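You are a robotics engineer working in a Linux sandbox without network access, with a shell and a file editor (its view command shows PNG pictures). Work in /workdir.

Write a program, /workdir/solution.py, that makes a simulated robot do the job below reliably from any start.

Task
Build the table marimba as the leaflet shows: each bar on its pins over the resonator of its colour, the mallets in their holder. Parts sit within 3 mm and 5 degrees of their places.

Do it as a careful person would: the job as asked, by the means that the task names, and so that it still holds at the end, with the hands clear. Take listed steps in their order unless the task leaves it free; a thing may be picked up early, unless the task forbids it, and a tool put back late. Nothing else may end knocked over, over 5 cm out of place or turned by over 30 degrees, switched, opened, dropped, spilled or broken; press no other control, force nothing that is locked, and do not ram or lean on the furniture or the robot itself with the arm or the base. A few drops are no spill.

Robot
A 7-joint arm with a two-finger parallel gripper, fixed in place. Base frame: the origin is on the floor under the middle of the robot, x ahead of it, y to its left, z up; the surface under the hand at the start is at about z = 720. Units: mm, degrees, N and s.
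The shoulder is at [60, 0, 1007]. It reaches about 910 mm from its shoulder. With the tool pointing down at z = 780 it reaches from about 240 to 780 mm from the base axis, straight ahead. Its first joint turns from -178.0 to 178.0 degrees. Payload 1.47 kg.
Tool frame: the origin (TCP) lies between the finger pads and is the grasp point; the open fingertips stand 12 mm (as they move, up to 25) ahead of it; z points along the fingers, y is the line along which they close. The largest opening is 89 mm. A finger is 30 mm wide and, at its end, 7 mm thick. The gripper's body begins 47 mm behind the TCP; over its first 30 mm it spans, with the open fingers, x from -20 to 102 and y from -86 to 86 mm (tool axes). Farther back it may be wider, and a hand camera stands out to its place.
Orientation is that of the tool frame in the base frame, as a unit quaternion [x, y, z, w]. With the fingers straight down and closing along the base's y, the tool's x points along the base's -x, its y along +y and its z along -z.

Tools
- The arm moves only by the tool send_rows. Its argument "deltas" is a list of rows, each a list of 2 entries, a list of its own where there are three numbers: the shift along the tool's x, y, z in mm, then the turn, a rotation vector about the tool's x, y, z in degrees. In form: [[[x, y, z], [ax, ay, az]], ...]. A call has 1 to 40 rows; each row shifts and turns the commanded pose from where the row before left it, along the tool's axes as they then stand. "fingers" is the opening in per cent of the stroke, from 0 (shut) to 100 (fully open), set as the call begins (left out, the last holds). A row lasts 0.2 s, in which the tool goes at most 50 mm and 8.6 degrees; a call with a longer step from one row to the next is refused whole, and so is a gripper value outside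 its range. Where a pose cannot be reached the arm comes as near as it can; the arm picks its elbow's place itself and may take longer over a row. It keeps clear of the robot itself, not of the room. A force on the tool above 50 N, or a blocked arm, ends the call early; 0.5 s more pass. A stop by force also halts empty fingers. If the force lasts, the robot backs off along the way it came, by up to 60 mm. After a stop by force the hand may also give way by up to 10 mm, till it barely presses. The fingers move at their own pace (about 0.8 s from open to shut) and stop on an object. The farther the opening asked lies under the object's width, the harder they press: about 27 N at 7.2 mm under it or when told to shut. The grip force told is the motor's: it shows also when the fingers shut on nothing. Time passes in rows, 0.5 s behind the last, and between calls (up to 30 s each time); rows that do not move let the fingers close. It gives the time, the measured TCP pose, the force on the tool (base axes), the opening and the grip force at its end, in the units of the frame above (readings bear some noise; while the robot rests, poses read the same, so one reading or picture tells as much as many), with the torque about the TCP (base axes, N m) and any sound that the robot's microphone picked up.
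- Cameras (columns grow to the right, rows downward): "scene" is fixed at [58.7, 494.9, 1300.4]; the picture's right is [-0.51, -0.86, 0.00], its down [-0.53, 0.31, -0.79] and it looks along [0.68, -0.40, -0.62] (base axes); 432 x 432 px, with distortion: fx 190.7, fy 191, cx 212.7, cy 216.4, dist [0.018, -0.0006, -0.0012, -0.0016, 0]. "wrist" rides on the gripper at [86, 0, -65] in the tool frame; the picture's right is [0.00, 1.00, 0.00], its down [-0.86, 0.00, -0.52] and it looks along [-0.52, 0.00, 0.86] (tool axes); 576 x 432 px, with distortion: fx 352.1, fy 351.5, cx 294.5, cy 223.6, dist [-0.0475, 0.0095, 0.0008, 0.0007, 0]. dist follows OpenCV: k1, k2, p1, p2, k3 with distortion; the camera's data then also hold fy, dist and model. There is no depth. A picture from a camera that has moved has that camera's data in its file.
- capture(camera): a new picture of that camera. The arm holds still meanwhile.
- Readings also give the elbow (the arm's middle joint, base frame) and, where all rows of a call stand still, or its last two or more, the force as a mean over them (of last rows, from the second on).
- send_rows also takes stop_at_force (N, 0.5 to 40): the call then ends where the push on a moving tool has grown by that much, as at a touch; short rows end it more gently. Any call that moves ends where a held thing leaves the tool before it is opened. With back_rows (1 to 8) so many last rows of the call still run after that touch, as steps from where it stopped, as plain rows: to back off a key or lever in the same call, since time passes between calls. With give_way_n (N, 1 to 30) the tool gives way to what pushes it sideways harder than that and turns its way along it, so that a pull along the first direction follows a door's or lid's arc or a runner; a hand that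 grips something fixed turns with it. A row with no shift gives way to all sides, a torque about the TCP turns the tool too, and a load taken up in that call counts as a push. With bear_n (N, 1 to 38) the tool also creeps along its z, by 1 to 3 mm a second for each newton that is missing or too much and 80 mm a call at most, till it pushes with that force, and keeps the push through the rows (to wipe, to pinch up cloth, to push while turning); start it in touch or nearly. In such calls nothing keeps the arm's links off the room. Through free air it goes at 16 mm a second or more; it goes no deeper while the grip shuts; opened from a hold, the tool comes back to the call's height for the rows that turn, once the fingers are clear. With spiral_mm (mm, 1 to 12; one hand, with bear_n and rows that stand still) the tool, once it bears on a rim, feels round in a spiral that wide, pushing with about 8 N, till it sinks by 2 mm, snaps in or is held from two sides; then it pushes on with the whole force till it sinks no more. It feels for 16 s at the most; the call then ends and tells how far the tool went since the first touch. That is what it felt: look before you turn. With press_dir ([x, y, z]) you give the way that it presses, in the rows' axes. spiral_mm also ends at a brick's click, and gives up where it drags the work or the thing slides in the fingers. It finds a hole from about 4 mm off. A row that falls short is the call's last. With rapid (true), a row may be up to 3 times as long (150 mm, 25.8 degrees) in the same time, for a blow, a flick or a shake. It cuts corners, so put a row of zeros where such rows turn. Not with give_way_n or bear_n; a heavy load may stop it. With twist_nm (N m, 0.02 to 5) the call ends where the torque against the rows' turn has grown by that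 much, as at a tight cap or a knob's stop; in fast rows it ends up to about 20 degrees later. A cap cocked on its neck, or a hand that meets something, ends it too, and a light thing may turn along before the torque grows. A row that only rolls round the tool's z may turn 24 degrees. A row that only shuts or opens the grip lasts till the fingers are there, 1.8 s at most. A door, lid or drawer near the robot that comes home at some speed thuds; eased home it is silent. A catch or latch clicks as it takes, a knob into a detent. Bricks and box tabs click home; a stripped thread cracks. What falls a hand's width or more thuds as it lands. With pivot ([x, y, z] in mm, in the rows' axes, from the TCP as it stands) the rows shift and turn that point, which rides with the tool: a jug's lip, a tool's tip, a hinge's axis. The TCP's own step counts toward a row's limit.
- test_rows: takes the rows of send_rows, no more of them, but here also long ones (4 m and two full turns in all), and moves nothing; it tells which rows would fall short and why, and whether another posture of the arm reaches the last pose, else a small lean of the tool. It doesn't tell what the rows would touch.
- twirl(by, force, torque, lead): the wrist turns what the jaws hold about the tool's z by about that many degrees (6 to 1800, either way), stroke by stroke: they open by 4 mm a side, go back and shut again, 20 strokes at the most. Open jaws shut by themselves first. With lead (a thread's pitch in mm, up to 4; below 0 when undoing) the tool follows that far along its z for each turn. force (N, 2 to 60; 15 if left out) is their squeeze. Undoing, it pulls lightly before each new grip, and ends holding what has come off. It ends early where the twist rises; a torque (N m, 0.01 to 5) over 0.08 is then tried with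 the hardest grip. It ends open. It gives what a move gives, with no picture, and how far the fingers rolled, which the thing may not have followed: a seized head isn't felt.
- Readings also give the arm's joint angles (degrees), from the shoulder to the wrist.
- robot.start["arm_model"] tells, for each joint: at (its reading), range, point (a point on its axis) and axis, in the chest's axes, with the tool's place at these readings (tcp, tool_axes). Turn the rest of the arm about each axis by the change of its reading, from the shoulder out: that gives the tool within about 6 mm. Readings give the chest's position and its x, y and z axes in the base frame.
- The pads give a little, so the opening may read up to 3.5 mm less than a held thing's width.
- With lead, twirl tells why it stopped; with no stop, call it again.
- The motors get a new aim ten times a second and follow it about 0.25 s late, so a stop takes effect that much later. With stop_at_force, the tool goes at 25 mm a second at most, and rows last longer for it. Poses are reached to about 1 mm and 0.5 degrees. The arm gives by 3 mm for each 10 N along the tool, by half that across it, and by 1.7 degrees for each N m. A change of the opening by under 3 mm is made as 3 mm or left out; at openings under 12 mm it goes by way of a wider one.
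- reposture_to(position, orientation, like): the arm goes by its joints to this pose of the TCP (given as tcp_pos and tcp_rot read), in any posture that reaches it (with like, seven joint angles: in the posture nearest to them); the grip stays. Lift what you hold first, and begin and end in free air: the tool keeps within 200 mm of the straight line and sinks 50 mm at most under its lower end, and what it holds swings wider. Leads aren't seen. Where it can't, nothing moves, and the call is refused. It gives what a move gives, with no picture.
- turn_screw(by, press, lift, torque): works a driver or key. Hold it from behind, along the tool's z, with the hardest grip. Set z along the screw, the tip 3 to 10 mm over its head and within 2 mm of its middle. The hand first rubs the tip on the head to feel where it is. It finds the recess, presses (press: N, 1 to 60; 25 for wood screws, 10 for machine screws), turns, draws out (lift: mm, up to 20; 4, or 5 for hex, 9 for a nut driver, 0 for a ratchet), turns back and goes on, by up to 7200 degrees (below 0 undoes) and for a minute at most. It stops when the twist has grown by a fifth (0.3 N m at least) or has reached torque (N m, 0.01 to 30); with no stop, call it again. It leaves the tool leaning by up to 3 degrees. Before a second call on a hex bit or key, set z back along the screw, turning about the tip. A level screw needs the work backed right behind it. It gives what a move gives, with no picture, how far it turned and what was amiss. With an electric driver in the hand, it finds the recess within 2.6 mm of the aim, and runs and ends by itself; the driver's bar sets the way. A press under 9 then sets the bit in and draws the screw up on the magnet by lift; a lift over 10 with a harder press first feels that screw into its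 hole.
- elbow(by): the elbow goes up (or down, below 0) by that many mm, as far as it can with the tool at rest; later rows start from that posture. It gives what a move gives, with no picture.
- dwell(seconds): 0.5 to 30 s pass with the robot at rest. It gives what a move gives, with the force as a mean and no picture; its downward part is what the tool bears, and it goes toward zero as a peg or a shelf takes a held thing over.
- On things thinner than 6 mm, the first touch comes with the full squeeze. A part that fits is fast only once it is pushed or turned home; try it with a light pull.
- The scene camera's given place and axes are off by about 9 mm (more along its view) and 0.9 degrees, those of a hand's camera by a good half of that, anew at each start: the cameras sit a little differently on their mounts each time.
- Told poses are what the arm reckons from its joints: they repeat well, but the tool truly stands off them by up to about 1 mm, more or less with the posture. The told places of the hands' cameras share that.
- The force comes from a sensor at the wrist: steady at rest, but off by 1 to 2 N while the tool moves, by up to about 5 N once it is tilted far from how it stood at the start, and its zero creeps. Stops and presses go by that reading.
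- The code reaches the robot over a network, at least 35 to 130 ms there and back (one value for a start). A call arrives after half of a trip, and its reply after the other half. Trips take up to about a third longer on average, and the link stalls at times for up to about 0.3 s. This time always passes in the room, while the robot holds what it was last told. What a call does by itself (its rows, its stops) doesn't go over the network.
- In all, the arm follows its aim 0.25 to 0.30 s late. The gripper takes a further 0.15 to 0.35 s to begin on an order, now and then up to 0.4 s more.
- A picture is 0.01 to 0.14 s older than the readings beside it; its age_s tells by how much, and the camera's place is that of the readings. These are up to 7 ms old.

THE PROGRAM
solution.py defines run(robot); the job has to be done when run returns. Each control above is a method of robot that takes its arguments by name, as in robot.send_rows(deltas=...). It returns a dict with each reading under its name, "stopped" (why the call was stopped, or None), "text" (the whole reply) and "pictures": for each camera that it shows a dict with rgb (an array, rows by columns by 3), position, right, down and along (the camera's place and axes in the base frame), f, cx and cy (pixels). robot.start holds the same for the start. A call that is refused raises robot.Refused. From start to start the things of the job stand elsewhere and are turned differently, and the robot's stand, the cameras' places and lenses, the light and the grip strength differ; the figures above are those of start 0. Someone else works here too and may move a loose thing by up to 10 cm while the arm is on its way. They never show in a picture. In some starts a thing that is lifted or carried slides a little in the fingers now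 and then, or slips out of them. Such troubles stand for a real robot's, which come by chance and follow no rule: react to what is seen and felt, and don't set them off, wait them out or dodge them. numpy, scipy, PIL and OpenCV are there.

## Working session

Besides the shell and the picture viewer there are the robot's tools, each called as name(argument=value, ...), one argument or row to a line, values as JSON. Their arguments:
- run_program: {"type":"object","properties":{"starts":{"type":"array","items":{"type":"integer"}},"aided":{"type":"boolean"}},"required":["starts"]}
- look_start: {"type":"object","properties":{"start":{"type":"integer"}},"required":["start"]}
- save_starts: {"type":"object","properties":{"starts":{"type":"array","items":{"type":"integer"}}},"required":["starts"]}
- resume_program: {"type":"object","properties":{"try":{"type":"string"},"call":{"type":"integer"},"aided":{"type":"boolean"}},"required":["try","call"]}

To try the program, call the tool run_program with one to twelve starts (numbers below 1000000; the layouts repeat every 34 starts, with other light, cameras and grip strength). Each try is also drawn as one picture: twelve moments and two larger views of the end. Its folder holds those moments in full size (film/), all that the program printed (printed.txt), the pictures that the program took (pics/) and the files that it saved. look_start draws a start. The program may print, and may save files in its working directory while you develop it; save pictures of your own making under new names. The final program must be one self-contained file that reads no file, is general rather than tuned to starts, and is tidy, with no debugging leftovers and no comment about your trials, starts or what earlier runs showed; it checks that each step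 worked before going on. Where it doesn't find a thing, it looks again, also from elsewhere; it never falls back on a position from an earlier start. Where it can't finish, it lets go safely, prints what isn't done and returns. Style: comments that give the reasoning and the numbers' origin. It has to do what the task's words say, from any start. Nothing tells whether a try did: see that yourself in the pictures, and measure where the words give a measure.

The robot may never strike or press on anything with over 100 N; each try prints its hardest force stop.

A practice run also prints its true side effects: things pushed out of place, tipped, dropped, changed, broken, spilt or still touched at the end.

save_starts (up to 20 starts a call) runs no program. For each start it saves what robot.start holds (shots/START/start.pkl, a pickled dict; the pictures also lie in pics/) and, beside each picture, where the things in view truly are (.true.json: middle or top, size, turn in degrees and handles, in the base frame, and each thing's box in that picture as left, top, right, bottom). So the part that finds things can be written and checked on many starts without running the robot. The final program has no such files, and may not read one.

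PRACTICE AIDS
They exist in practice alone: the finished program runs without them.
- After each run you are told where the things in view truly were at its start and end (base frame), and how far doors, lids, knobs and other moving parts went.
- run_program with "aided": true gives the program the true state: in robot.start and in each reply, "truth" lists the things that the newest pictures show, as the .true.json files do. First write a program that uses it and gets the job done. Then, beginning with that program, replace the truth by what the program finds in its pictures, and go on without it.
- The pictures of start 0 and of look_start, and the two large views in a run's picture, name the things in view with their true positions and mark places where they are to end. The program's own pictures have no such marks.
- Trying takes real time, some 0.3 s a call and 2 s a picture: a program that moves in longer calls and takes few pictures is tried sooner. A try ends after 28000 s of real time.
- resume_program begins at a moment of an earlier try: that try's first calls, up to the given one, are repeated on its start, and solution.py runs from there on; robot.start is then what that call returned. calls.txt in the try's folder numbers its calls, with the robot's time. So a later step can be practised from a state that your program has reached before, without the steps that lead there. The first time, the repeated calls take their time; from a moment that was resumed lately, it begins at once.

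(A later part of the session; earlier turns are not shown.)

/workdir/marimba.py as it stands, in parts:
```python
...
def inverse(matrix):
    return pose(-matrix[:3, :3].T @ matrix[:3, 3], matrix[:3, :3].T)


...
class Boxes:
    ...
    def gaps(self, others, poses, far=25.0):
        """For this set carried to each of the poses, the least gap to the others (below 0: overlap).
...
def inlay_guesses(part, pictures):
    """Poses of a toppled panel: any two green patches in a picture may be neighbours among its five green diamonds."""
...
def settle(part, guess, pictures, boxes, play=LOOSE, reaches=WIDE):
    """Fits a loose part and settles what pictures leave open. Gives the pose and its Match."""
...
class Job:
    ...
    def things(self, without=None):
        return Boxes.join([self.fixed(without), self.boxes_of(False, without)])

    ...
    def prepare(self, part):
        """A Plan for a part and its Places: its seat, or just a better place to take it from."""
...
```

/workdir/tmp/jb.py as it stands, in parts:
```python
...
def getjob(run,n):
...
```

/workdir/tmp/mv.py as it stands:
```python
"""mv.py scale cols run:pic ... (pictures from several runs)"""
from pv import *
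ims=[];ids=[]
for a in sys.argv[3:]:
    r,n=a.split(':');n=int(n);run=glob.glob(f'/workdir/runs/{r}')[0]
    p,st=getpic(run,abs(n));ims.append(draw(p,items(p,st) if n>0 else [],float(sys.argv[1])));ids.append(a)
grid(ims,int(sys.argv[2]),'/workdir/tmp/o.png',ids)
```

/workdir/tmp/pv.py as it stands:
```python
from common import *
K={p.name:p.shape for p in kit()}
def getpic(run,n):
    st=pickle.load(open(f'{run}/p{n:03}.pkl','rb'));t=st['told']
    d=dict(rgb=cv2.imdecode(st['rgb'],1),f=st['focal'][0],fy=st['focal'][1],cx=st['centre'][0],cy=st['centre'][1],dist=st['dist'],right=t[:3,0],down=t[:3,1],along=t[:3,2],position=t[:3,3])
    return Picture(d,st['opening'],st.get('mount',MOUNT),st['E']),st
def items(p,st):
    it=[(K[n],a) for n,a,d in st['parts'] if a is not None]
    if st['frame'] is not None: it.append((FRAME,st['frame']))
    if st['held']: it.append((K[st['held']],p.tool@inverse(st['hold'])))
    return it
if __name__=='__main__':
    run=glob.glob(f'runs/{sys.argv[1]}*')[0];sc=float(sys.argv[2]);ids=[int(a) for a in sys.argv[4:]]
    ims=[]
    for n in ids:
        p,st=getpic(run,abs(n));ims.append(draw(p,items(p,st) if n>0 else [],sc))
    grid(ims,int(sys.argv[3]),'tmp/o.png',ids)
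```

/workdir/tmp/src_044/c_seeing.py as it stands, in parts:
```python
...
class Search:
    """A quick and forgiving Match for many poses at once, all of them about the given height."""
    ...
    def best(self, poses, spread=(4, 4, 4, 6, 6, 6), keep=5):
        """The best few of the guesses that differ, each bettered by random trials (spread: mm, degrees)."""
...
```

```bash
cd /workdir; grep -v "swing" runs/044_start129/log.txt | awk '/PANEL/{f=1} f' | head -70 | cut -c1-190
```

```text
[308] PANEL [350.  10. 753.] cost 1.1 w6/20 tilt 10/10 drop 0 final True hold [ 4.35  0.   24.65]
[316]   pic 38 lag [ 0.06  0.18  0.2  -0.31 -0.06  0.06] q [ 10. -23.   1. 160. -14.  46. -69.]
[316]   approach: moved [ 0.15 -0.01  0.   -0.    0.    0.02]
[323]   took: width 5.9 27.7 F [0.3, 0.4, -0.7]
[327]   pic 39 lag [-0.02 -0.4   0.46 -0.26 -0.1  -0.03] q [ 10. -18.  -2. 145. -13.  55. -74.]
[327]   held: change [ 2.95 -0.33 16.75 -0.03 -0.    0.11] edges 0.77 paint 1.00 n 22
[328]   pic 40 lag [-0.27  0.46  0.55 -0.26 -0.16 -0.08] q [ 10. -20.  -2. 144. -12.  58. -74.]
[328]   held: change [ 0.1  -0.03  0.57  0.03  0.    0.17] edges 0.78 paint 0.99 n 19
[331]   start_in 4 0 [0. 0. 0. 0. 0. 0.] W [-0.4   0.5  -1.   -0.06 -0.04 -0.05]
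[332]   start_in 10 0 [0. 0. 0. 0. 0. 0.] W [-0.1  -2.    0.1  -0.06 -0.07 -0.01]
[334]   lowered [ 0.49 -0.49 38.41 -0.06 -0.18  0.14] F [0.0, 0.3, -0.6] T [-0.03, -0.09, 0.02]
[334]   pic 41 lag [ 0.37 -0.51  0.22 -0.24 -0.13  0.28] q [ 10. -17.  -2. 146. -13.  53. -74.]
[334]   held: change [ 3.15 -0.24  0.54  0.08  5.82  0.73] edges 0.81 paint 0.94 n 23
[336]   drew up 27 5.5 [408.73  17.77 927.6 ] F [-0.2, 0.5, -1.3]
[340]   pic 42 lag [ 0.11  0.13  0.41  0.11  0.01 -0.07] q [ 10. -18.   1. 143. -17.  60. -70.]
[340]   held: change [-0.07  0.01 -0.23 -0.06 -0.   -0.24] edges 0.82 paint 1.00 n 24
[343]   start_in 4 0 [0. 0. 0. 0. 0. 0.] W [-0.2   0.1  -0.8  -0.05 -0.07 -0.02]
[344]   start_in 10 0 [0. 0. 0. 0. 0. 0.] W [-1.    0.4  -0.6  -0.06 -0.18  0.02]
[346]   stop: stopped in row 4: the held thing left the tool; the commanded pose is now the measured one F [-0.4, 0.5, 0.3] T [-0.05, -0.11, 0.01] w 0.0
[346]   ! lower the panel slipped out of the fingers
[346]   ! put the panel slipped out of the fingers
[349]   pic 43 lag [-0.32  0.77  0.14 -0.49  0.06 -0.07] q [ 27. -39.   0. 147. -18.  49. -26.]
[353]   pic 44 lag [-0.36  0.33  0.45 -0.3   0.13  0.12] q [ -18.  -36.   -2.  143.   25.   73. -164.]
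[357]   pic 45 lag [ 0.18  0.39  0.26 -0.28  0.23  0.31] q [-33. -37.   1. 142.  19.  54.  22.]
[357]   located; missing ['panel']
[364]   pic 46 lag [ 0.15  0.28  0.48 -0.23 -0.19  0.05] q [ 13. -27.   0. 134. -21.  72.  92.]
[368]   pic 47 lag [-0.03 -0.01  0.71 -0.05  0.01  0.25] q [ -6. -27.  -1. 134.  20.  72. -91.]
[368]   located; missing ['panel']
[375]   pic 48 lag [-0.01  0.26  0.25 -0.45  0.11  0.16] q [ 58. -18.   2. 128. -33.  56.  77.]
[378]   pic 49 lag [-0.35 -0.14  0.09 -0.12 -0.07  0.01] q [ 47.   0.  -5. 113.  11.  49. -34.]
[379]   pic 50 lag [ 0.33 -0.33  0.26  0.07  0.03  0.3 ] q [ 24. -15.  -0. 124.  -5.  66. -65.]
[382]   pic 51 lag [-0.14  0.24  0.07 -0.08  0.09 -0.  ] q [ -15.  -25.   -2.  133.   24.   75. -160.]
[382]   ! travel there is no free way
[382]   ! travel there is no free way
[382]   ! travel there is no free way
[382]   ! travel there is no free way
[389]   pic 52 lag [ 0.15 -0.1  -0.36 -0.07  0.17  0.01] q [ 31. -39.   2. 143. -27.  83.  96.]
[391]   pic 53 lag [-0.3  -0.09 -0.58 -0.25  0.17  0.33] q [-20. -17.  -0. 126.   4.  66.  68.]
[393]   pic 54 lag [ 0.29 -0.07 -0.1  -0.07 -0.17 -0.08] q [-36.  -7.  -2. 117. -13.  52.  39.]
[396]   pic 55 lag [-0.3   0.24  0.05 -0.09 -0.27 -0.08] q [-55. -26.  -2. 135.  32.  54. -73.]
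[396]   located; missing ['panel']
[408]   pic 56 lag [-0.24  0.04 -0.19 -0.26 -0.17  0.01] q [ 61. -34.  -1. 141. -34.  44.  53.]
[411]   pic 57 lag [-0.47 -0.32  0.07  0.03  0.04 -0.03] q [ 45.  -1.  -4. 109.  18.  58. -63.]
[412]   pic 58 lag [ 0.05 -0.63 -0.11  0.16 -0.32  0.2 ] q [ 25. -13.  -1. 116.  -2.  77. -90.]
[418]   pic 59 lag [-0.06 -0.26 -0.18 -0.33 -0.1   0.01] q [-60. -42.  34. 128.  34.  92. 166.]
[418]   ! travel there is no free way
[418]   ! travel there is no free way
[418]   ! travel there is no free way
[426]   pic 60 lag [-0.31  0.18  0.45 -0.05 -0.13  0.14] q [ -32.  -38.   -0.  138.   28.   94. -119.]
[426]   ! travel there is no free way
[426]   ! travel there is no free way
[431]   pic 61 lag [ 0.3  -0.33  0.13  0.13 -0.01  0.37] q [-22. -28.   0. 133.   4.  64.  71.]
[433]   pic 62 lag [ 0.2  -0.5   0.55 -0.12  0.28  0.03] q [-49. -18.  -1. 128.  14.  44. -10.]
[436]   pic 63 lag [-0.37 -0.07  0.36 -0.25  0.19 -0.25] q [ -68.  -17.   -2.  121.   38.   77. -106.]
[436]   located; missing []
[436] PANEL [383. -19. 740.] cost 15.6 w6/43S tilt 25/20 drop 0 final True hold [64.34  0.   41.96]
[451]   pic 64 lag [ 0.23  0.09 -0.18 -0.17  0.12  0.33] q [-26. -27.  -4. 170.  42.  33.  29.]
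[451]   approach: moved [-2.02  0.68  1.24 -0.43 -1.45  0.1 ]
[458]   closed gently 9.9 [363.71 -78.53 783.5 ] F [1.6, 0.6, 5.2]
[460]   drew up 30 5.9 [361.51 -77.93 810.2 ] F [-0.4, 0.5, -1.6]
[462]   took: width 5.9 26.6 F [0.2, 0.4, -1.4]
[468]   pic 65 lag [ 0.18  0.01 -0.08 -0.02  0.02  0.07] q [ 22. -13.   1. 138. -20.  65. -57.]
[468]   held: change [-1.25  0.19 -3.42 -0.03 -0.   -0.17] edges 0.89 paint 1.00 n 34
[470]   pic 66 lag [ 0.21  0.21  0.32 -0.01  0.04  0.25] q [ 22. -13.   1. 138. -20.  64. -57.]
[470]   held: change [-0.02  0.   -0.04 -0.   -0.   -0.01] edges 0.89 paint 1.00 n 34
[472]   start_in 4 0 [0. 0. 0. 0. 0. 0.] W [-0.3   0.6  -0.6  -0.05 -0.08  0.01]
[474]   RUBBED 10 1 [-0.   1.5 -0.   0.   0.   0. ] W [-0.6   0.7  -0.4  -0.05 -0.11  0.03]
[477]   lowered [ 0.39  1.04 28.67 -0.54  0.04  0.26] F [-0.1, 0.6, -0.5] T [-0.09, -0.05, -0.01]
[477]   pic 67 lag [ 0.41  1.21  0.11 -0.62  0.07  0.35] q [ 22.  -9.   1. 141. -22.  58. -54.]
[477]   held: change [ 0.56  0.66  1.54 -0.03 -0.01 -0.37] edges 0.89 paint 1.00 n 41
```

```bash
cd /workdir; export OMP_NUM_THREADS=1 OPENBLAS_NUM_THREADS=1; grep -v "swing\|no free way" runs/044_start129/log.txt | awk '/^\[477/{f=1} f' | head -30 | cut -c1-190; python tmp/mv.py 1 3 044_start129:39 044_start129:41 044_start129:42 044_start129:65 044_start129:67 044_start129:68 044_start129:69 044_start129:70 044_start129:71
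```

```text
[477]   lowered [ 0.39  1.04 28.67 -0.54  0.04  0.26] F [-0.1, 0.6, -0.5] T [-0.09, -0.05, -0.01]
[477]   pic 67 lag [ 0.41  1.21  0.11 -0.62  0.07  0.35] q [ 22.  -9.   1. 141. -22.  58. -54.]
[477]   held: change [ 0.56  0.66  1.54 -0.03 -0.01 -0.37] edges 0.89 paint 1.00 n 41
[482]   PRESS () {'give_way_n': 2} [408.32  80.29 882.9 ] F [0.1, 1.6, 2.8]
[482]   NOT IN [ 0.39  0.76 24.77 -0.94  0.12  0.25]
[485]   drew up 41 5.9 [408.12  80.29 922.8 ] F [-0.2, 0.7, -0.6]
[486]   pic 68 lag [-0.61 -0.26  0.18 -0.28 -0.05  0.16] q [ 22. -13.   1. 138. -20.  65. -56.]
[486]   held: change [ 0.15 -0.22  0.4   0.    0.    0.1 ] edges 0.85 paint 1.00 n 42
[488]   start_in 4 0 [0. 0. 0. 0. 0. 0.] W [-0.4   0.8  -0.4  -0.07 -0.1   0.02]
[490]   start_in 10 0 [0. 0. 0. 0. 0. 0.] W [-0.3   0.5  -0.8  -0.05 -0.08  0.02]
[494]   lowered [-0.71  0.32 -3.2  -0.55  0.03  0.04] F [-0.4, 1.2, 0.8] T [-0.41, -0.09, 0.01]
[494]   pic 69 lag [-0.67  0.56  0.67 -0.68  0.02  0.13] q [ 21.  -6.   1. 143. -24.  53. -51.]
[494]   held: change [-3.02  0.51 -2.1   0.08 -4.59 -0.43] edges 0.81 paint 1.00 n 32
[499]   drew up 69 5.9 [407.41  77.49 925.6 ] F [0.1, 0.3, -1.1]
[503]   pic 70 lag [ 0.09  0.71  0.08 -0.12  0.02  0.38] q [ 28. -40.   0. 147. -18.  49. -27.]
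[509]   pic 71 lag [-0.1  -0.12 -0.18 -0.17 -0.    0.14] q [ -18.  -36.   -2.  144.   25.   72. -164.]
[516]   pic 72 lag [ 0.61  0.15 -0.04 -0.05  0.09  0.25] q [-32. -37.   0. 142.  19.  54.  22.]
[522]   pic 73 lag [ 0.18  0.17  0.09 -0.1   0.1  -0.06] q [ 20. -15.   1. 139. -16.  63. -60.]
[522]   held: change [ 0.72  0.24  2.6   0.04 -0.01  0.  ] edges 0.86 paint 1.00 n 31
[524]   start_in 4 0 [0. 0. 0. 0. 0. 0.] W [-0.6   0.3  -0.5  -0.01 -0.12  0.03]
[525]   start_in 10 0 [0. 0. 0. 0. 0. 0.] W [ 0.3  -1.5   0.3   0.01 -0.02 -0.03]
[528]   lowered [ 0.05 -2.62 22.41 -0.21  0.22 -0.08] F [-0.5, -3.0, 0.0] T [-0.11, -0.06, 0.03]
[528]   pic 74 lag [ 0.29 -2.54  0.25 -0.32  0.29 -0.08] q [ 20. -11.   0. 143. -18.  56. -58.]
[528]   held: change [ 0.24 -0.06  0.87  0.03  0.    0.13] edges 0.86 paint 1.00 n 24
[533]   PRESS () {'give_way_n': 2} [407.53  75.17 864.2 ] F [-0.3, 1.2, 0.3]
[536]   pic 75 lag [ 0.08 -0.11  0.41  0.27 -0.3   0.23] q [ 20. -16.   1. 139. -17.  64. -59.]
[536]   NOT SITTING panel 1 edges 0.38 n 74 [-0.24 -0.04  0.   -0.    0.    0.03]
[539]   pic 76 lag [-0.12  0.41  0.3  -0.26  0.22  0.17] q [ 27. -40.   0. 147. -18.  49. -26.]
[542]   pic 77 lag [ 0.34  0.02  0.31 -0.22  0.03 -0.12] q [ -18.  -36.   -2.  144.   25.   72. -164.]
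[547]   pic 78 lag [-0.15 -0.2   0.72 -0.22  0.03 -0.15] q [-33. -37.   1. 142.  19.  54.  22.]
```

View /workdir/tmp/o.png

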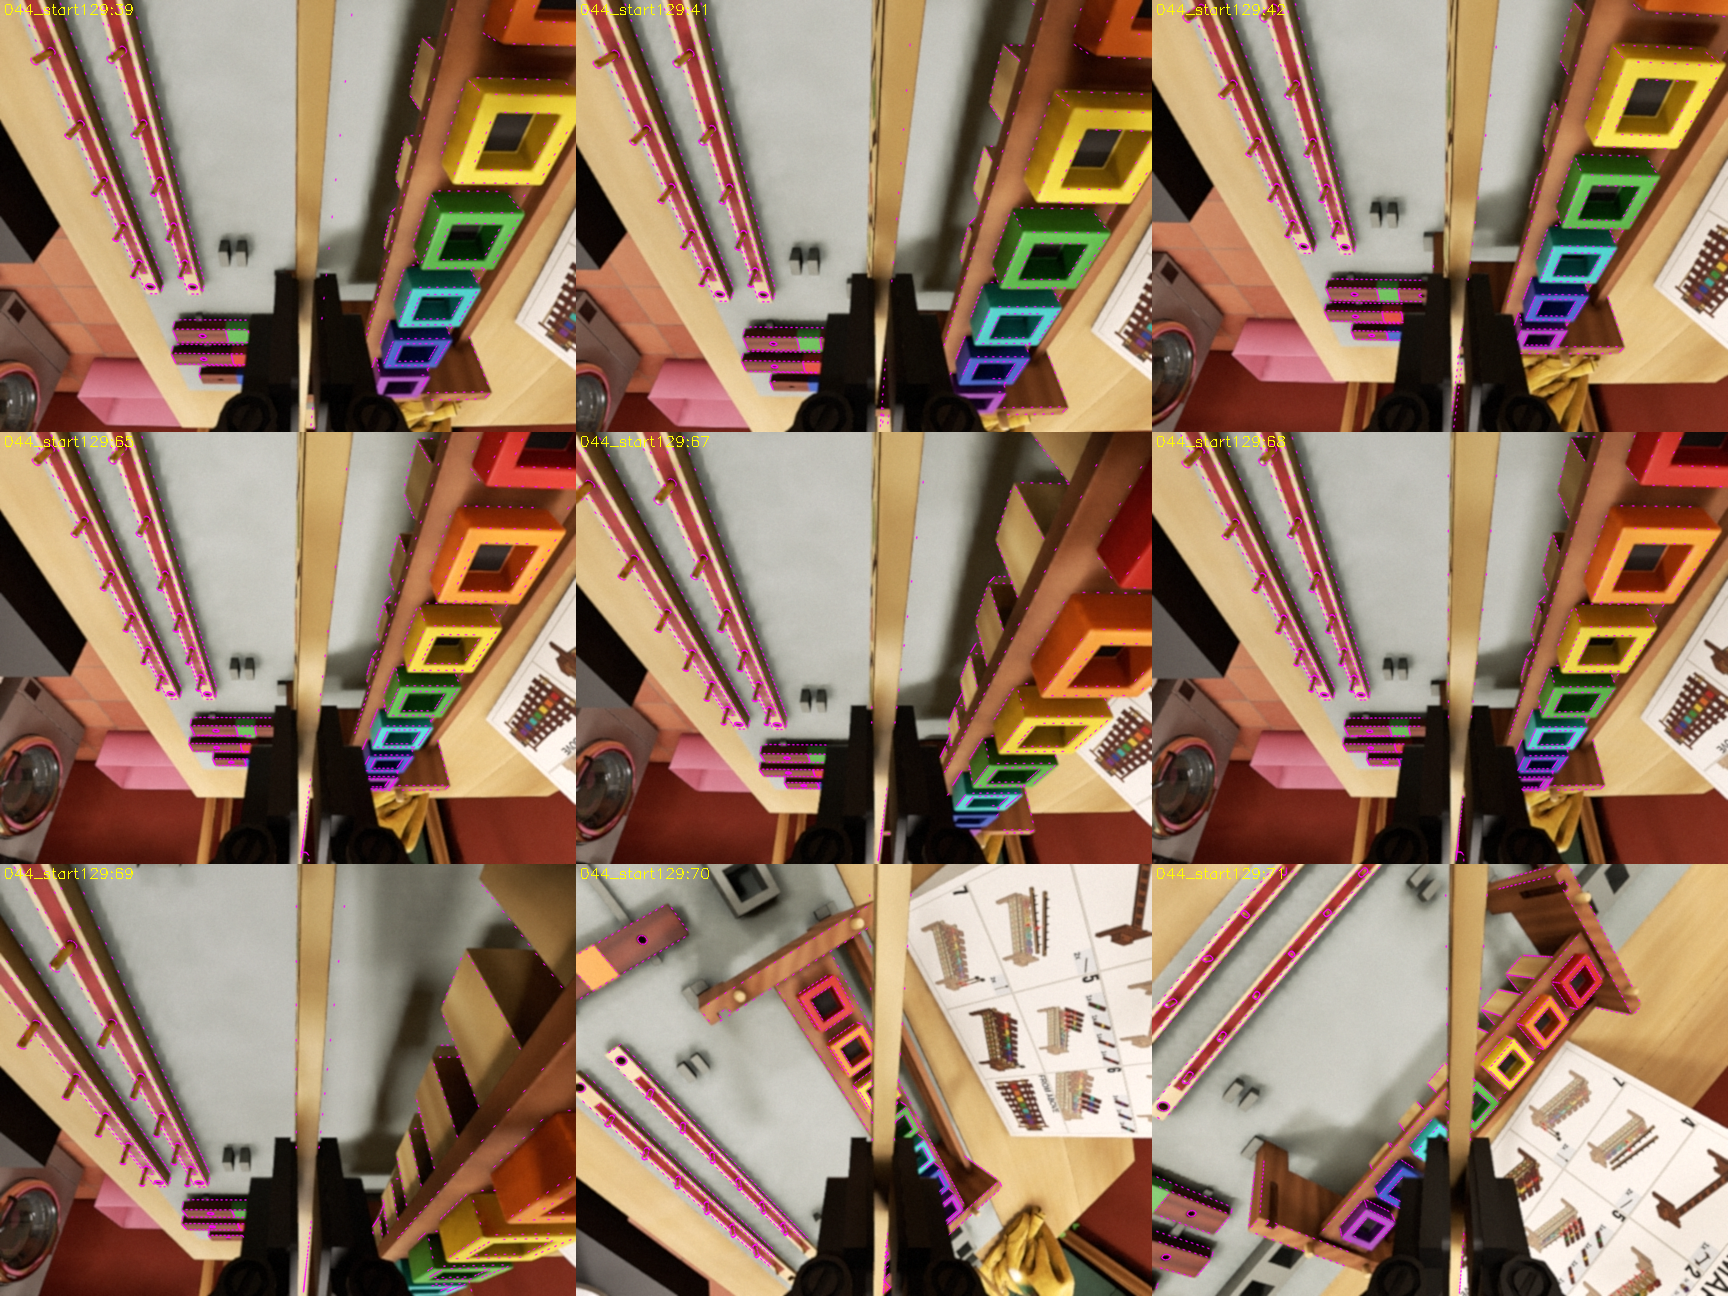

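```bash
cd /workdir; export OMP_NUM_THREADS=1 OPENBLAS_NUM_THREADS=1; python tmp/mv.py 1 3 044_start129:-76 044_start129:-77 044_start129:-78; for r in runs/0[234]*; do [ -f $r/log.txt ] && awk -v r=$r '/\] PANEL/{f=1} /\] RAIL/{f=0} f&&/lowered/{n++} f&&/RUBBED/{b++} f&&/PRESS/{p++} f&&/held: change/{gsub(/\[/,"");gsub(/\]/,""); if(($6>3||$6<-3))s=s" "$6} END{if(n>1||b||p||s)print r,"lowered",n,"rub",b,"press",p,"slid",s}' $r/log.txt; done; ls -d runs/0[234]* | wc -l
```

```text
runs/022_start10 lowered 1 rub 1 press  slid 
runs/022_start14 lowered 1 rub 1 press  slid 
runs/022_start24 lowered 1 rub 1 press  slid 
runs/022_start33 lowered 3 rub 1 press  slid  6.91
runs/022_start6 lowered 2 rub 4 press 3 slid  8.31 6.71
runs/025_start38 lowered 1 rub 2 press  slid 
runs/025_start53 lowered 1 rub 1 press  slid 
runs/026_start24 lowered 2 rub  press 1 slid 
runs/026_start37 lowered 1 rub 1 press  slid 
runs/026_start45 lowered 1 rub 1 press  slid 
runs/033_start55 lowered 1 rub 1 press  slid 
runs/033_start59 lowered 1 rub  press  slid  3.06
runs/033_start60 lowered 1 rub 2 press 1 slid 
runs/033_start76 lowered 1 rub 1 press  slid 
runs/033_start79 lowered 1 rub 1 press  slid 
runs/033_start91 lowered 2 rub 2 press 1 slid 
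runs/034_start49 lowered 5 rub 1 press  slid  4.67 -7.34
runs/035_start49 lowered 5 rub 2 press  slid  -4.94
runs/037_start106 lowered 1 rub  press  slid  3.02
runs/042_start115 lowered 1 rub  press  slid  3.95 -3.31
runs/043_start115 lowered 1 rub  press  slid  -7.02
runs/044_start129 lowered 4 rub 1 press 2 slid  16.75 -3.42
100
```

View /workdir/tmp/o.png

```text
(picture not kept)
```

```bash
cd /workdir; cat src/d_finding.py
```

```text
# ----------------------------------------------------------------------------------------------- finding


class Part:
    """One of the kit's loose parts: its shape, where it was last seen (or None) and whether it is built in."""

    def __init__(self, kind, shape, colour=None):
        self.kind, self.shape, self.colour = kind, shape, colour
        self.name = f"{colour} {kind}" if colour in COLOURS else kind
        self.at, self.done = None, False
        self.grips = self.spare_grips = self.seen = self.origin = None
        self.moves, self.cornered = 0, False
        self.failed = []        # the tool's poses in grips and drags that came to nothing

    def ways_to_lie(self):
        """Rotations that the part may rest in, near enough for a search to take over."""
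        if self.kind == "bar":
            return [rot(yaw * Z) @ rot(pitch * Y) @ rot(roll * X)
                    for yaw, pitch, roll in lattice(range(0, 180, 9), (-9, 0, 9), (-22, 0, 22, 90))]
        rolls = range(0, 90, 15) if self.kind == "resonator" else [0]
        standing = [rot(tip * X) @ rot(roll * Z) for tip in (0, 180) for roll in rolls]
        return standing + [rot(yaw * Z) @ rot(tilt * Y) for yaw, tilt in lattice(range(0, 360, 10), (8, 72, 88, 104))]


def patch_rays(picture, paint):
    """The rays to the patches of a paint, each patch's width and area per mm of its distance, and its purity.

    Paint is purer than wood of the same hue, and black purer than shade: cutting at several levels of purity
    parts a patch from such neighbours in any light.
    """
    soft = cv2.GaussianBlur(picture.rgb, (0, 0), 0.8) / 255
    purity = 0.9 - 3 * soft.max(2) if paint == "black" else np.ptp(soft, axis=2)
    rows = [np.zeros((0, 6))]
    for level in (0, 0.3, 0.42, 0.54, 0.66):
        mask = (picture.paints[PAINTS.index(paint)] > 0.5) & (purity > level)
        _, labels, stats, _ = cv2.connectedComponentsWithStats(mask.astype(np.uint8))
        mean = np.bincount(labels.ravel(), purity.ravel()) / np.maximum(stats[:, 4], 1)
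        rows.append(np.c_[stats, mean][1:][stats[1:, 4] > 25])
    rows = np.vstack(rows)
    rows = rows[rows[:, 4] > 0.25 * rows[:, 2:4].max(1) ** 2]       # not a streak
    rays = picture.rays(rows[:, :2] + (rows[:, 2:4] - 1) / 2) if len(rows) else np.zeros((0, 3))
    return rays, rows[:, 2:4].max(1) / picture.focal[0], rows[:, 4] / picture.focal[0] ** 2, rows[:, 5]


def colour_seeds(paint, pictures, boxes, around, reach):
    """Where rays to patches of a paint meet, within reach of a place, each with one of its rays; likeliest first."""
    patches = [patch_rays(picture, paint) for picture in pictures]
    heights = TABLE_Z + np.arange(6, 230, 3.0)
    seeds = []
    for picture, found in zip(pictures, patches):
        for ray, width, area, purity in zip(*found):
            depth = (heights - picture.eye[2]) / min(ray[2], -0.1)
            points = picture.eye + depth[:, None] * ray
            # A band, a collar, a head or half a bar shows as a patch 12 to 80 mm across.
            points = points[(area * depth ** 2 > 70) & (width * depth > 12) & (width * depth < 80) & (depth > 60) &
                            (np.linalg.norm(points[:, :2] - around[:2], axis=1) < reach)]
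            if not len(points):
                continue
            votes = np.zeros((2, len(points)))
            for other, (rays, *_) in zip(pictures, patches):
                miss = np.linalg.norm(np.cross((points - other.eye)[:, None], rays), axis=2).min(1, initial=99)
                vote = np.exp(-(miss / 9) ** 2)
                votes += vote, np.maximum(other.sees(points, boxes), vote)
            merit = votes[0] / (votes[1] + 1)
            seeds.append((merit.max() + purity * (paint in COLOURS), points[merit.argmax()], ray))
    chosen = []
    for _, point, ray in sorted(seeds, key=lambda seed: -seed[0]):
        if all(np.linalg.norm(point - other) > 14 for other, _ in chosen):
            chosen.append((point, ray))
    return chosen[:8 if paint in COLOURS else 24]


def specks(paint, pictures, boxes, tray):
    """Up to three places on the table where pictures agree on a trace of a paint that no known thing explains."""
    places = apply(tray, lattice(range(-330, 330, 8), range(-640, 641, 8), [10]))
    votes, views = np.zeros((2, len(places)))
    for picture in pictures:
        clear = picture.clear_down_to(TABLE_Z + 10, boxes.pick(boxes.middle[:, 2] > TABLE_Z + 5).grown(6))
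        trace = cv2.dilate(picture.paints[PAINTS.index(paint)].astype(np.float32) * clear, np.ones((21, 21)))
        pixels, inside = picture.project(places)
        column, row = np.rint(pixels * inside[:, None]).astype(int).T
        votes, views = votes + inside * trace[row, column], views + inside * clear[row, column]
    merit, found = votes / (np.maximum(views, votes) + 1), []
    while len(found) < 3 and merit.max() > 0.25:
        found.append(places[merit.argmax()])
        merit[np.linalg.norm(places - found[-1], axis=1) < 100] = 0
    return found


def colour_guesses(part, paint, seed, ray):
    """The part with its painted spot at the seed, or farther along the ray so that it rests on table or tray."""
    guesses = spread_over([seed - 3 * Z], part.ways_to_lie())
    if part.kind == "resonator":        # upside down, its tube hides most of the collar: the patch is off its middle
        upturned = spread_over(seed + lattice(range(-12, 13, 4), range(-12, 13, 4), [0]),
                               [rot(180 * X) @ rot(roll * Z) for roll in range(0, 90, 15)])
        guesses = np.concatenate([guesses, upturned]) @ pose(COLLAR / 2 * Z)
    if paint == "rosewood":             # the patch is the wood on one side of the band
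        guesses = np.concatenate([guesses @ pose(end * (part.shape.length / 4 + 6) * X) for end in (1, -1)])
    above = part.shape.boxes.lowest(guesses) - TABLE_Z - TRAY_TOP / 2
    resting = guesses.copy()
    resting[:, :3, 3] += above[:, None] * ray / -min(ray[2], -0.1)
    return np.concatenate([guesses[above > -12], resting])


def line_guesses(part, pictures, around, reach):
    """Poses of a rail or the panel along each long straight edge in the pictures."""
    # Each way to lie: the roll about the part's length, its middle's height and its upper edges' height.
    ways = [(0, 7, 14), (90, 7, 14), (-90, 7, 14)] if part.kind == "rail" else [(0, 24, 48)]
    guesses = []
    for picture in pictures:
        outline = cv2.Canny(cv2.GaussianBlur(picture.rgb, (0, 0), 0.8).astype(np.uint8), 50, 110)
        lines = cv2.HoughLinesP(outline, 1, np.pi / 360, 50, minLineLength=70, maxLineGap=8)
        for ends, (roll, middle, top), floor in itertools.product([] if lines is None else lines, ways, (0, TRAY_TOP)):
            rays = picture.rays(ends)
            one, other = picture.eye + rays * (TABLE_Z + floor + top - picture.eye[2]) / np.minimum(rays[:, 2:], -0.1)
            slack = (part.shape.length - np.linalg.norm(other - one)) / 2
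            if not -10 < slack < 130:
                continue
            along = unit(other - one)
            axes = np.c_[along, np.cross(Z, along), Z]
            side = abs(part.shape.corners[0] @ rot(roll * X)[1]) if roll else abs(part.shape.corners[0, 1])
            offsets = lattice(np.arange(-max(slack, 0) - 4, max(slack, 0) + 5, 8), (-side, side), [middle - top])
            guesses.append(spread_over((one + other) / 2 + offsets @ axes.T, [axes @ rot(roll * X)]))
    guesses = np.concatenate(guesses) if guesses else np.zeros((0, 4, 4))
    return guesses[np.linalg.norm(guesses[:, :2, 3] - around[:2], axis=1) < reach]


def inlay_guesses(part, pictures):
    """Poses of a toppled panel: any two green patches in a picture may be neighbours among its five green diamonds."""
    guesses = [np.zeros((0, 4, 4))]
    for picture in pictures:
        rays, widths = patch_rays(picture, "green")[:2]
        rays = [ray for k, ray in enumerate(rays) if widths[k] < 0.07 and not (rays[:k] @ ray > 0.9999).any()]
        for (one, other), slant in itertools.product(itertools.combinations(rays, 2), np.radians(range(-40, 41, 5))):
            sight = unit(one + other)
            along = np.cos(slant) * unit(other - one) + np.sin(slant) * sight
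            depth = 2 * DIAMONDS * np.cos(slant) / np.linalg.norm(other - one)
            middle = picture.eye + depth * sight
            if abs(along[2]) < 0.5 and TABLE_Z < middle[2] < TABLE_Z + 160:
                level = unit(np.cross(Z, along))
                rolls = [np.c_[along, level, np.cross(along, level)] @ rot(roll * X) for roll in range(25, 156, 13)]
                guesses.append(spread_over(middle - 3 * Z + DIAMONDS * np.outer((-3, -1, 1, 3), along), rolls))
    guesses = np.concatenate(guesses)
    return guesses[part.shape.boxes.lowest(guesses) > TABLE_Z - 6]


def nearest_views(pictures, place, boxes, most=3):
    """The nearest few pictures that have a clear sight of a place."""
    probe = place + lattice((-15, 15), (-15, 15), [15])
    able = [picture for picture in pictures if picture.sees(probe, boxes).sum() > 1]
    return sorted(able, key=lambda picture: np.linalg.norm(picture.eye - place))[:most]


def settle(part, guess, pictures, boxes, play=LOOSE, reaches=WIDE):
    """Fits a loose part and settles what pictures leave open. Gives the pose and its Match."""
    at = fit(part.shape, guess, pictures, boxes, reaches, play)
    if part.kind == "bar" and at[2, 2] < 0:
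        at = at @ turn(180 * X)         # both faces look alike
    if part.kind == "mallet":           # its roll is free: x is made level
        level = unit(np.cross(Y if at[2, 2] > 0.9 else Z, at[:3, 2]))
        at = pose(at[:3, 3], np.c_[level, np.cross(at[:3, 2], level), at[:3, 2]])
    match = Match(part.shape, at, pictures, boxes)
    # What seems nearly level most likely is level, and rests on what is under it. From above, the lean of a
    # tube or a stick on its point is hardest to tell, but it can hardly have one; next comes a rail's roll.
    axis = abs(at[2, :3]).argmax()
    up = unit(at[:3, axis] * np.sign(at[2, axis]) + part.shape.droop * at[:3, 2])
    if angle(up, Z) < (18 if axis == 2 and part.kind in ("resonator", "mallet") else 8 if part.kind == "rail" else 3):
        level = nudge(at, 0 * Z, angle(up, Z) * unit(np.cross(up, Z)))
        floors = boxes.tops_near(apply(at, part.shape.corners.mean(0)), part.shape.length / 2)
        lowest = part.shape.boxes.lowest(level)
        step = min(floors - lowest, key=abs, default=9)
        rests = abs(step) < (4.4 if part.kind == "mallet" else 2.5) or lowest < TABLE_Z
        level = fit(part.shape, nudge(level, rests * step * Z), pictures, boxes, WIDE[3:],
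                    (*play[:2], 0.001 if rests else play[2], 0.02, 0.02, 10))
        other = Match(part.shape, level, pictures, boxes)
        sunk = rests and step > 1 and part.kind != "mallet"         # no fit, however good, puts it into the floor
        if other.edges > match.edges - 0.1 or sunk:
            return level, other
    return at, match


def find(part, pictures, boxes, around, reach, seat):
    """The poses within reach of a place that the pictures bear out for a part, each with its Match."""
    def tried(groups):
        rough = []
        for guesses, views, spread in groups:
            if views and len(guesses):
                search = Search(part.shape, views, boxes, np.median(guesses[:, 2, 3]))
                rough += zip(*search.best(guesses, spread, 14 if len(groups) == 1 else 3))
        rough = [(guess, nearest_views(pictures, guess[:3, 3], boxes, 4))
                 for guess, _ in sorted(rough, key=lambda pair: -pair[1])[:14]]
        fits = [settle(part, guess, views, boxes) for guess, views in rough if views]
        return [(at, match) for at, match in fits if match.good and part.shape.boxes.lowest(at) > TABLE_Z - 6]

    if part.kind in ("rail", "panel"):
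        views = nearest_views(pictures, around, boxes, 5) or pictures
        found = tried([(line_guesses(part, views, around, reach), views, (5, 5, 2, 1, 1, 1))])
        if part.kind == "panel":
            found += tried([(inlay_guesses(part, views), views, (2, 2, 3, 4, 4, 1))])
        # It may also have dropped on its way into its seat, and hang there askew.
        askew = seat @ spread_over(lattice(range(-32, 33, 8), [0], range(-18, 61, 6)),
                                   [rot(pitch * Y) for pitch in range(-24, 25, 3)])
        deepest = part.shape.boxes.gaps(boxes, seat)[0] - 3        # its slots or holes are not in the boxes
        askew = askew[part.shape.boxes.gaps(boxes, askew) > deepest]
        hanging = tried([(askew, nearest_views(pictures, seat[:3, 3], NOTHING, 4), (2, 2, 3, 1, 1, 1))])
        return ([(at, match) for at, match in found if match.ends > 0.66] +
                [(at, match) for at, match in hanging if match.ends > 0.4])
    # Glare can wash a colour out; a resonator's black mouth and a bar's dark wood still show then.
    for paint in [part.colour] + {"resonator": ["black"], "bar": ["rosewood"], "mallet": []}[part.kind]:
        found = tried([(colour_guesses(part, paint, seed, ray), nearest_views(pictures, seed, boxes), (4, 4, 4, 6, 6, 6))
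                       for seed, ray in colour_seeds(paint, pictures, boxes, around, reach)])
        if found:
            break
    if part.kind == "mallet":       # in its holder, its head is seen against the dark bars
        found += tried([(leanings(seat), nearest_views(pictures, seat[:3, 3], boxes), (1, 1, 0, 0.5, 0.5, 0))])
    return found


def packed(part, frame, pictures, boxes):
    """The same as find, for the places that the tray has for rails, panel and mallets."""
    places = {"rail": [(-168, -5, 7), (-210, -5, 7)], "panel": [(-124, -5, 24)], "mallet": [(15, -430, 147), (-55, -430, 147)]}
    found = []
    for place in places.get(part.kind, []):
        guess = frame @ pose(place + TRAY_TOP * Z, rot(90 * Z))
        views = nearest_views(pictures, guess[:3, 3], boxes, 4)
        if views:
            found.append(settle(part, guess, views, boxes, (4, 4, 1, 1, 1, 5) if part.kind == "mallet" else LOOSE))
    return [(at, match) for at, match in found if match.score > 1.1]


def leanings(upright):
    """The poses of a mallet in a hole: 1.8 mm of play over 25 mm let it lean by 4 degrees."""
    leans = [rot(lean) for lean in lattice(np.linspace(-3, 3, 4), np.linspace(-3, 3, 4), [0])]
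    return upright @ spread_over([-130 * Z], leans) @ pose(130 * Z)


def find_leaflet(frame, pictures):
    """The leaflet stands behind the frame and leans away from it. Gives its pose and its Match."""
    boxes = FRAME.boxes.at(frame)
    guesses = frame @ spread_over(lattice(np.arange(90, 330, 8), np.arange(-300, 301, 10), [0]),
                                  [rot(yaw * Z) @ rot(LEAFLET_LEAN * Y) for yaw in range(-24, 25, 3)])
    guess = Search(LEAFLET, pictures, boxes, TABLE_Z).best(guesses, (4, 4, 1, 0, 0, 1), 4)[0][0]
    at = fit(LEAFLET, guess, pictures, boxes, play=(10, 10, 3, 0.3, 2, 5))
    return at, Match(LEAFLET, at, pictures, boxes, within=2)


def kit():
    return ([Part("resonator", resonator_shape(colour), colour) for colour in COLOURS] +
            [Part("panel", panel_shape())] + [Part("rail", rail_shape()) for _ in range(2)] +
            [Part("bar", bar_shape(colour), colour) for colour in COLOURS] +
            [Part("mallet", mallet_shape(), "black") for _ in range(2)])
```

```bash
cd /workdir/tmp; export OMP_NUM_THREADS=1 OPENBLAS_NUM_THREADS=1; cat jb.py; cat > t62.py <<'E'
from jb import *
j,p,st=getjob('044_start129',78)
pics=[getpic('044_start129',k) for k in (76,77,78)]
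pics=[p[0] if isinstance(p,tuple) else p for p in pics]
part=j.p['panel'];part.at=None;part.done=False
boxes=j.things()
g=inlay_guesses(part,pics);print(len(g))
s=Search(part.shape,pics,boxes,np.median(g[:,2,3]))
for gg,sc in zip(*s.best(g,(2,2,3,4,4,1),6)):
    at,m=settle(part,gg,pics,boxes)
    print(round(sc,2),(inverse(j.tray)@at)[:3,3].round(1),(inverse(j.tray)@at)[:3,:2].T.round(2).ravel(),m.good,round(m.edges,2),round(m.paint,2),round(m.ends,2),m.count,part.shape.boxes.gaps(boxes,at))
    if sc and part.at is None: part.at=at
print(j.prepare(part)[0])
E
python t62.py; sed -n '/^class Match/,/^def /p' ../src/c_seeing.py
```

```text
from pv import *
import re
class Fake:
    Refused=Exception
    def __init__(s,st): s.start=st
def getjob(run,n):
    run=glob.glob(f'/workdir/runs/{run}*')[0];start=int(re.search(r'start(\d+)',run).group(1))
    p,st=getpic(run,n);first=pickle.load(open(f'{run}/p010.pkl','rb'))
    j=Job(Fake(pickle.load(open(f'/workdir/shots/{start%34}/start.pkl','rb'))))
    j.mount_error,j.frame,j.tray,j.leaflet=st['E'],st['frame'],first['frame'],st['leaflet']
    pool=list(j.parts)
    for name,at,done in st['parts']:
        q=[a for a in pool if a.name==name][0];pool.remove(q);q.at,q.done=at,done
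    j.overview=[getpic(run,k)[0] for k in range(1,10)]
    for v in j.overview: v.camera=v.told@st['E']
    j.arm.aim=st['aim'];j.p={q.name:q for q in j.parts}
    return j,p,st
class Match:
    """How well pictures bear out a shape at a pose: shares of its edges and paints that are found."""

    def __init__(self, shape, at, pictures, boxes, within=1.0):
        hiding = Boxes.join([boxes, shape.boxes.at(at)])
        hits, edges, agreement, names = [], [], [], []
        points = apply(at, shape.spots[:, :3])
        for picture in pictures:
            index, pixels, normals = picture.edge_points(shape.edges, at, hiding)
            hits.append(np.nan_to_num(abs(picture.find_edges(pixels, normals, 2)), nan=9) < within)
            edges.append(shape.edges[index])
            showing = spots_showing(shape.spots, apply(inverse(at), picture.eye))
            index = np.nonzero(showing & picture.sees(points, hiding))[0]
            column, row = np.rint(picture.project(points[index])[0]).astype(int).T
            names.append(shape.spots[index, 6].astype(int))
            agreement.append(picture.paints[names[-1], row, column].astype(float))
        hits, edges, agreement, names = (np.concatenate(part) for part in (hits, edges, agreement, names))
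        self.count = len(hits)
        self.edges = hits.sum() / (len(hits) + 4)
        # A part that is long in x fits nearly as well when slid along itself; only the edges across its ends tell.
        across_ends = (abs(edges[:, 0]) > shape.corners[-1, 0] - 18) & (abs(edges[:, 3]) < 0.9)
        self.ends = hits[across_ends].sum() / (across_ends.sum() + 3)
        # The shape's first paint is the one that tells it from others; out of sight, it counts as doubtful.
        shares = [agreement[names == name].mean() for name in set(names) if (names == name).sum() > 2]
        self.paint = min(shares + [1.0 if (names == shape.spots[0, 6]).sum() > 2 else 0.2])
        self.score = self.edges + 0.4 * self.paint
        # A thing that is there shows over two thirds of its edges; by chance, up to about half are found.
        self.good = self.score > 0.92 and self.paint > 0.15
        # Shade and glare can spoil any colour. To confirm a part that is known to be there, its edges will do;
        # the more of them are in sight, the less can be chance.
        self.confirms = self.good or (self.edges - 0.7) * self.count > 7.5


class Search:
    """A quick and forgiving Match for many poses at once, all of them about the given height."""

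    def __init__(self, shape, pictures, boxes, height):
        self.shape, self.pictures, self.boxes = shape, pictures, boxes
        samples = 200 if shape.edges[:, 12].all() else 80       # of a round thing's edges few show at a time
        self.edges = shape.edges[np.random.default_rng(0).permutation(len(shape.edges))[:samples]]
        self.clear = [picture.clear_down_to(height + 35, boxes) for picture in pictures]

    def scores(self, poses):
        if len(poses) > 1000:
            return np.concatenate([self.scores(poses[k:k + 1000]) for k in range(0, len(poses), 1000)])
        edges, spots, sums = self.edges, self.shape.spots, np.zeros((4, len(poses)))
        for picture, clear in zip(self.pictures, self.clear):
            eyes = np.einsum("ni,nij->nj", picture.eye - poses[:, :3, 3], poses[:, :3, :3])

            def look(points, showing):
                pixels, inside = picture.project(apply(poses, points))
                column, row = np.moveaxis(np.rint(pixels * inside[..., None]).astype(int), -1, 0)
                return pixels, row, column, showing & inside & clear[row, column]

            pixels, row, column, seen = look(edges[:, :3], edges_showing(edges, eyes))
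            tangent = picture.project(apply(poses, edges[:, :3] + edges[:, 3:6]))[0] - pixels
            way = np.rint(np.arctan2(tangent[..., 0], -tangent[..., 1]) * 8 / np.pi).astype(int) % 8
            sums[:2] += (picture.slopes[way, row, column] * seen).sum(1, dtype=float), seen.sum(1)
            _, row, column, seen = look(spots[:, :3], spots_showing(spots, eyes))
            sums[2:] += (picture.paints[spots[:, 6].astype(int), row, column] * seen).sum(1, dtype=float), seen.sum(1)
        return sums[0] / (sums[1] + 8) + sums[2] / (sums[3] + 4)

    def best(self, poses, spread=(4, 4, 4, 6, 6, 6), keep=5):
        """The best few of the guesses that differ, each bettered by random trials (spread: mm, degrees)."""
        corners = apply(poses, self.shape.corners)
        scores, chosen = self.scores(poses), []
        while len(chosen) < keep and scores.max() > 0:
            chosen.append(scores.argmax())
            scores[np.linalg.norm(corners - corners[chosen[-1]], axis=2).max(1) < 15] = 0
        poses, random = poses[chosen or [0]], np.random.default_rng(0)
        for scale in (1, 1, 0.6, 0.35):
            steps = random.normal(size=(60, 6)) * spread * scale
            steps[0] = 0
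            trials = np.repeat(poses[:, None], len(steps), 1)
            trials[..., :3, :3] = Rotation.from_rotvec(steps[:, 3:], degrees=True).as_matrix() @ trials[..., :3, :3]
            trials[..., :3, 3] += steps[:, :3]
            scores = self.scores(trials.reshape(-1, 4, 4)).reshape(len(poses), -1)
            poses = trials[np.arange(len(poses)), scores.argmax(1)]
        return poses[np.argsort(-scores.max(1))], -np.sort(-scores.max(1))


def spread_over(places, turns):Traceback (most recent call last):
  File "/workdir/tmp/t62.py", line 3, in <module>
    pics=[getpic('044_start129',k) for k in (76,77,78)]
          ~~~~~~^^^^^^^^^^^^^^^^^^
  File "/workdir/tmp/pv.py", line 4, in getpic
    st=pickle.load(open(f'{run}/p{n:03}.pkl','rb'));t=st['told']
                   ~~~~^^^^^^^^^^^^^^^^^^^^^^^^^^^
FileNotFoundError: [Errno 2] No such file or directory: '044_start129/p076.pkl'
```

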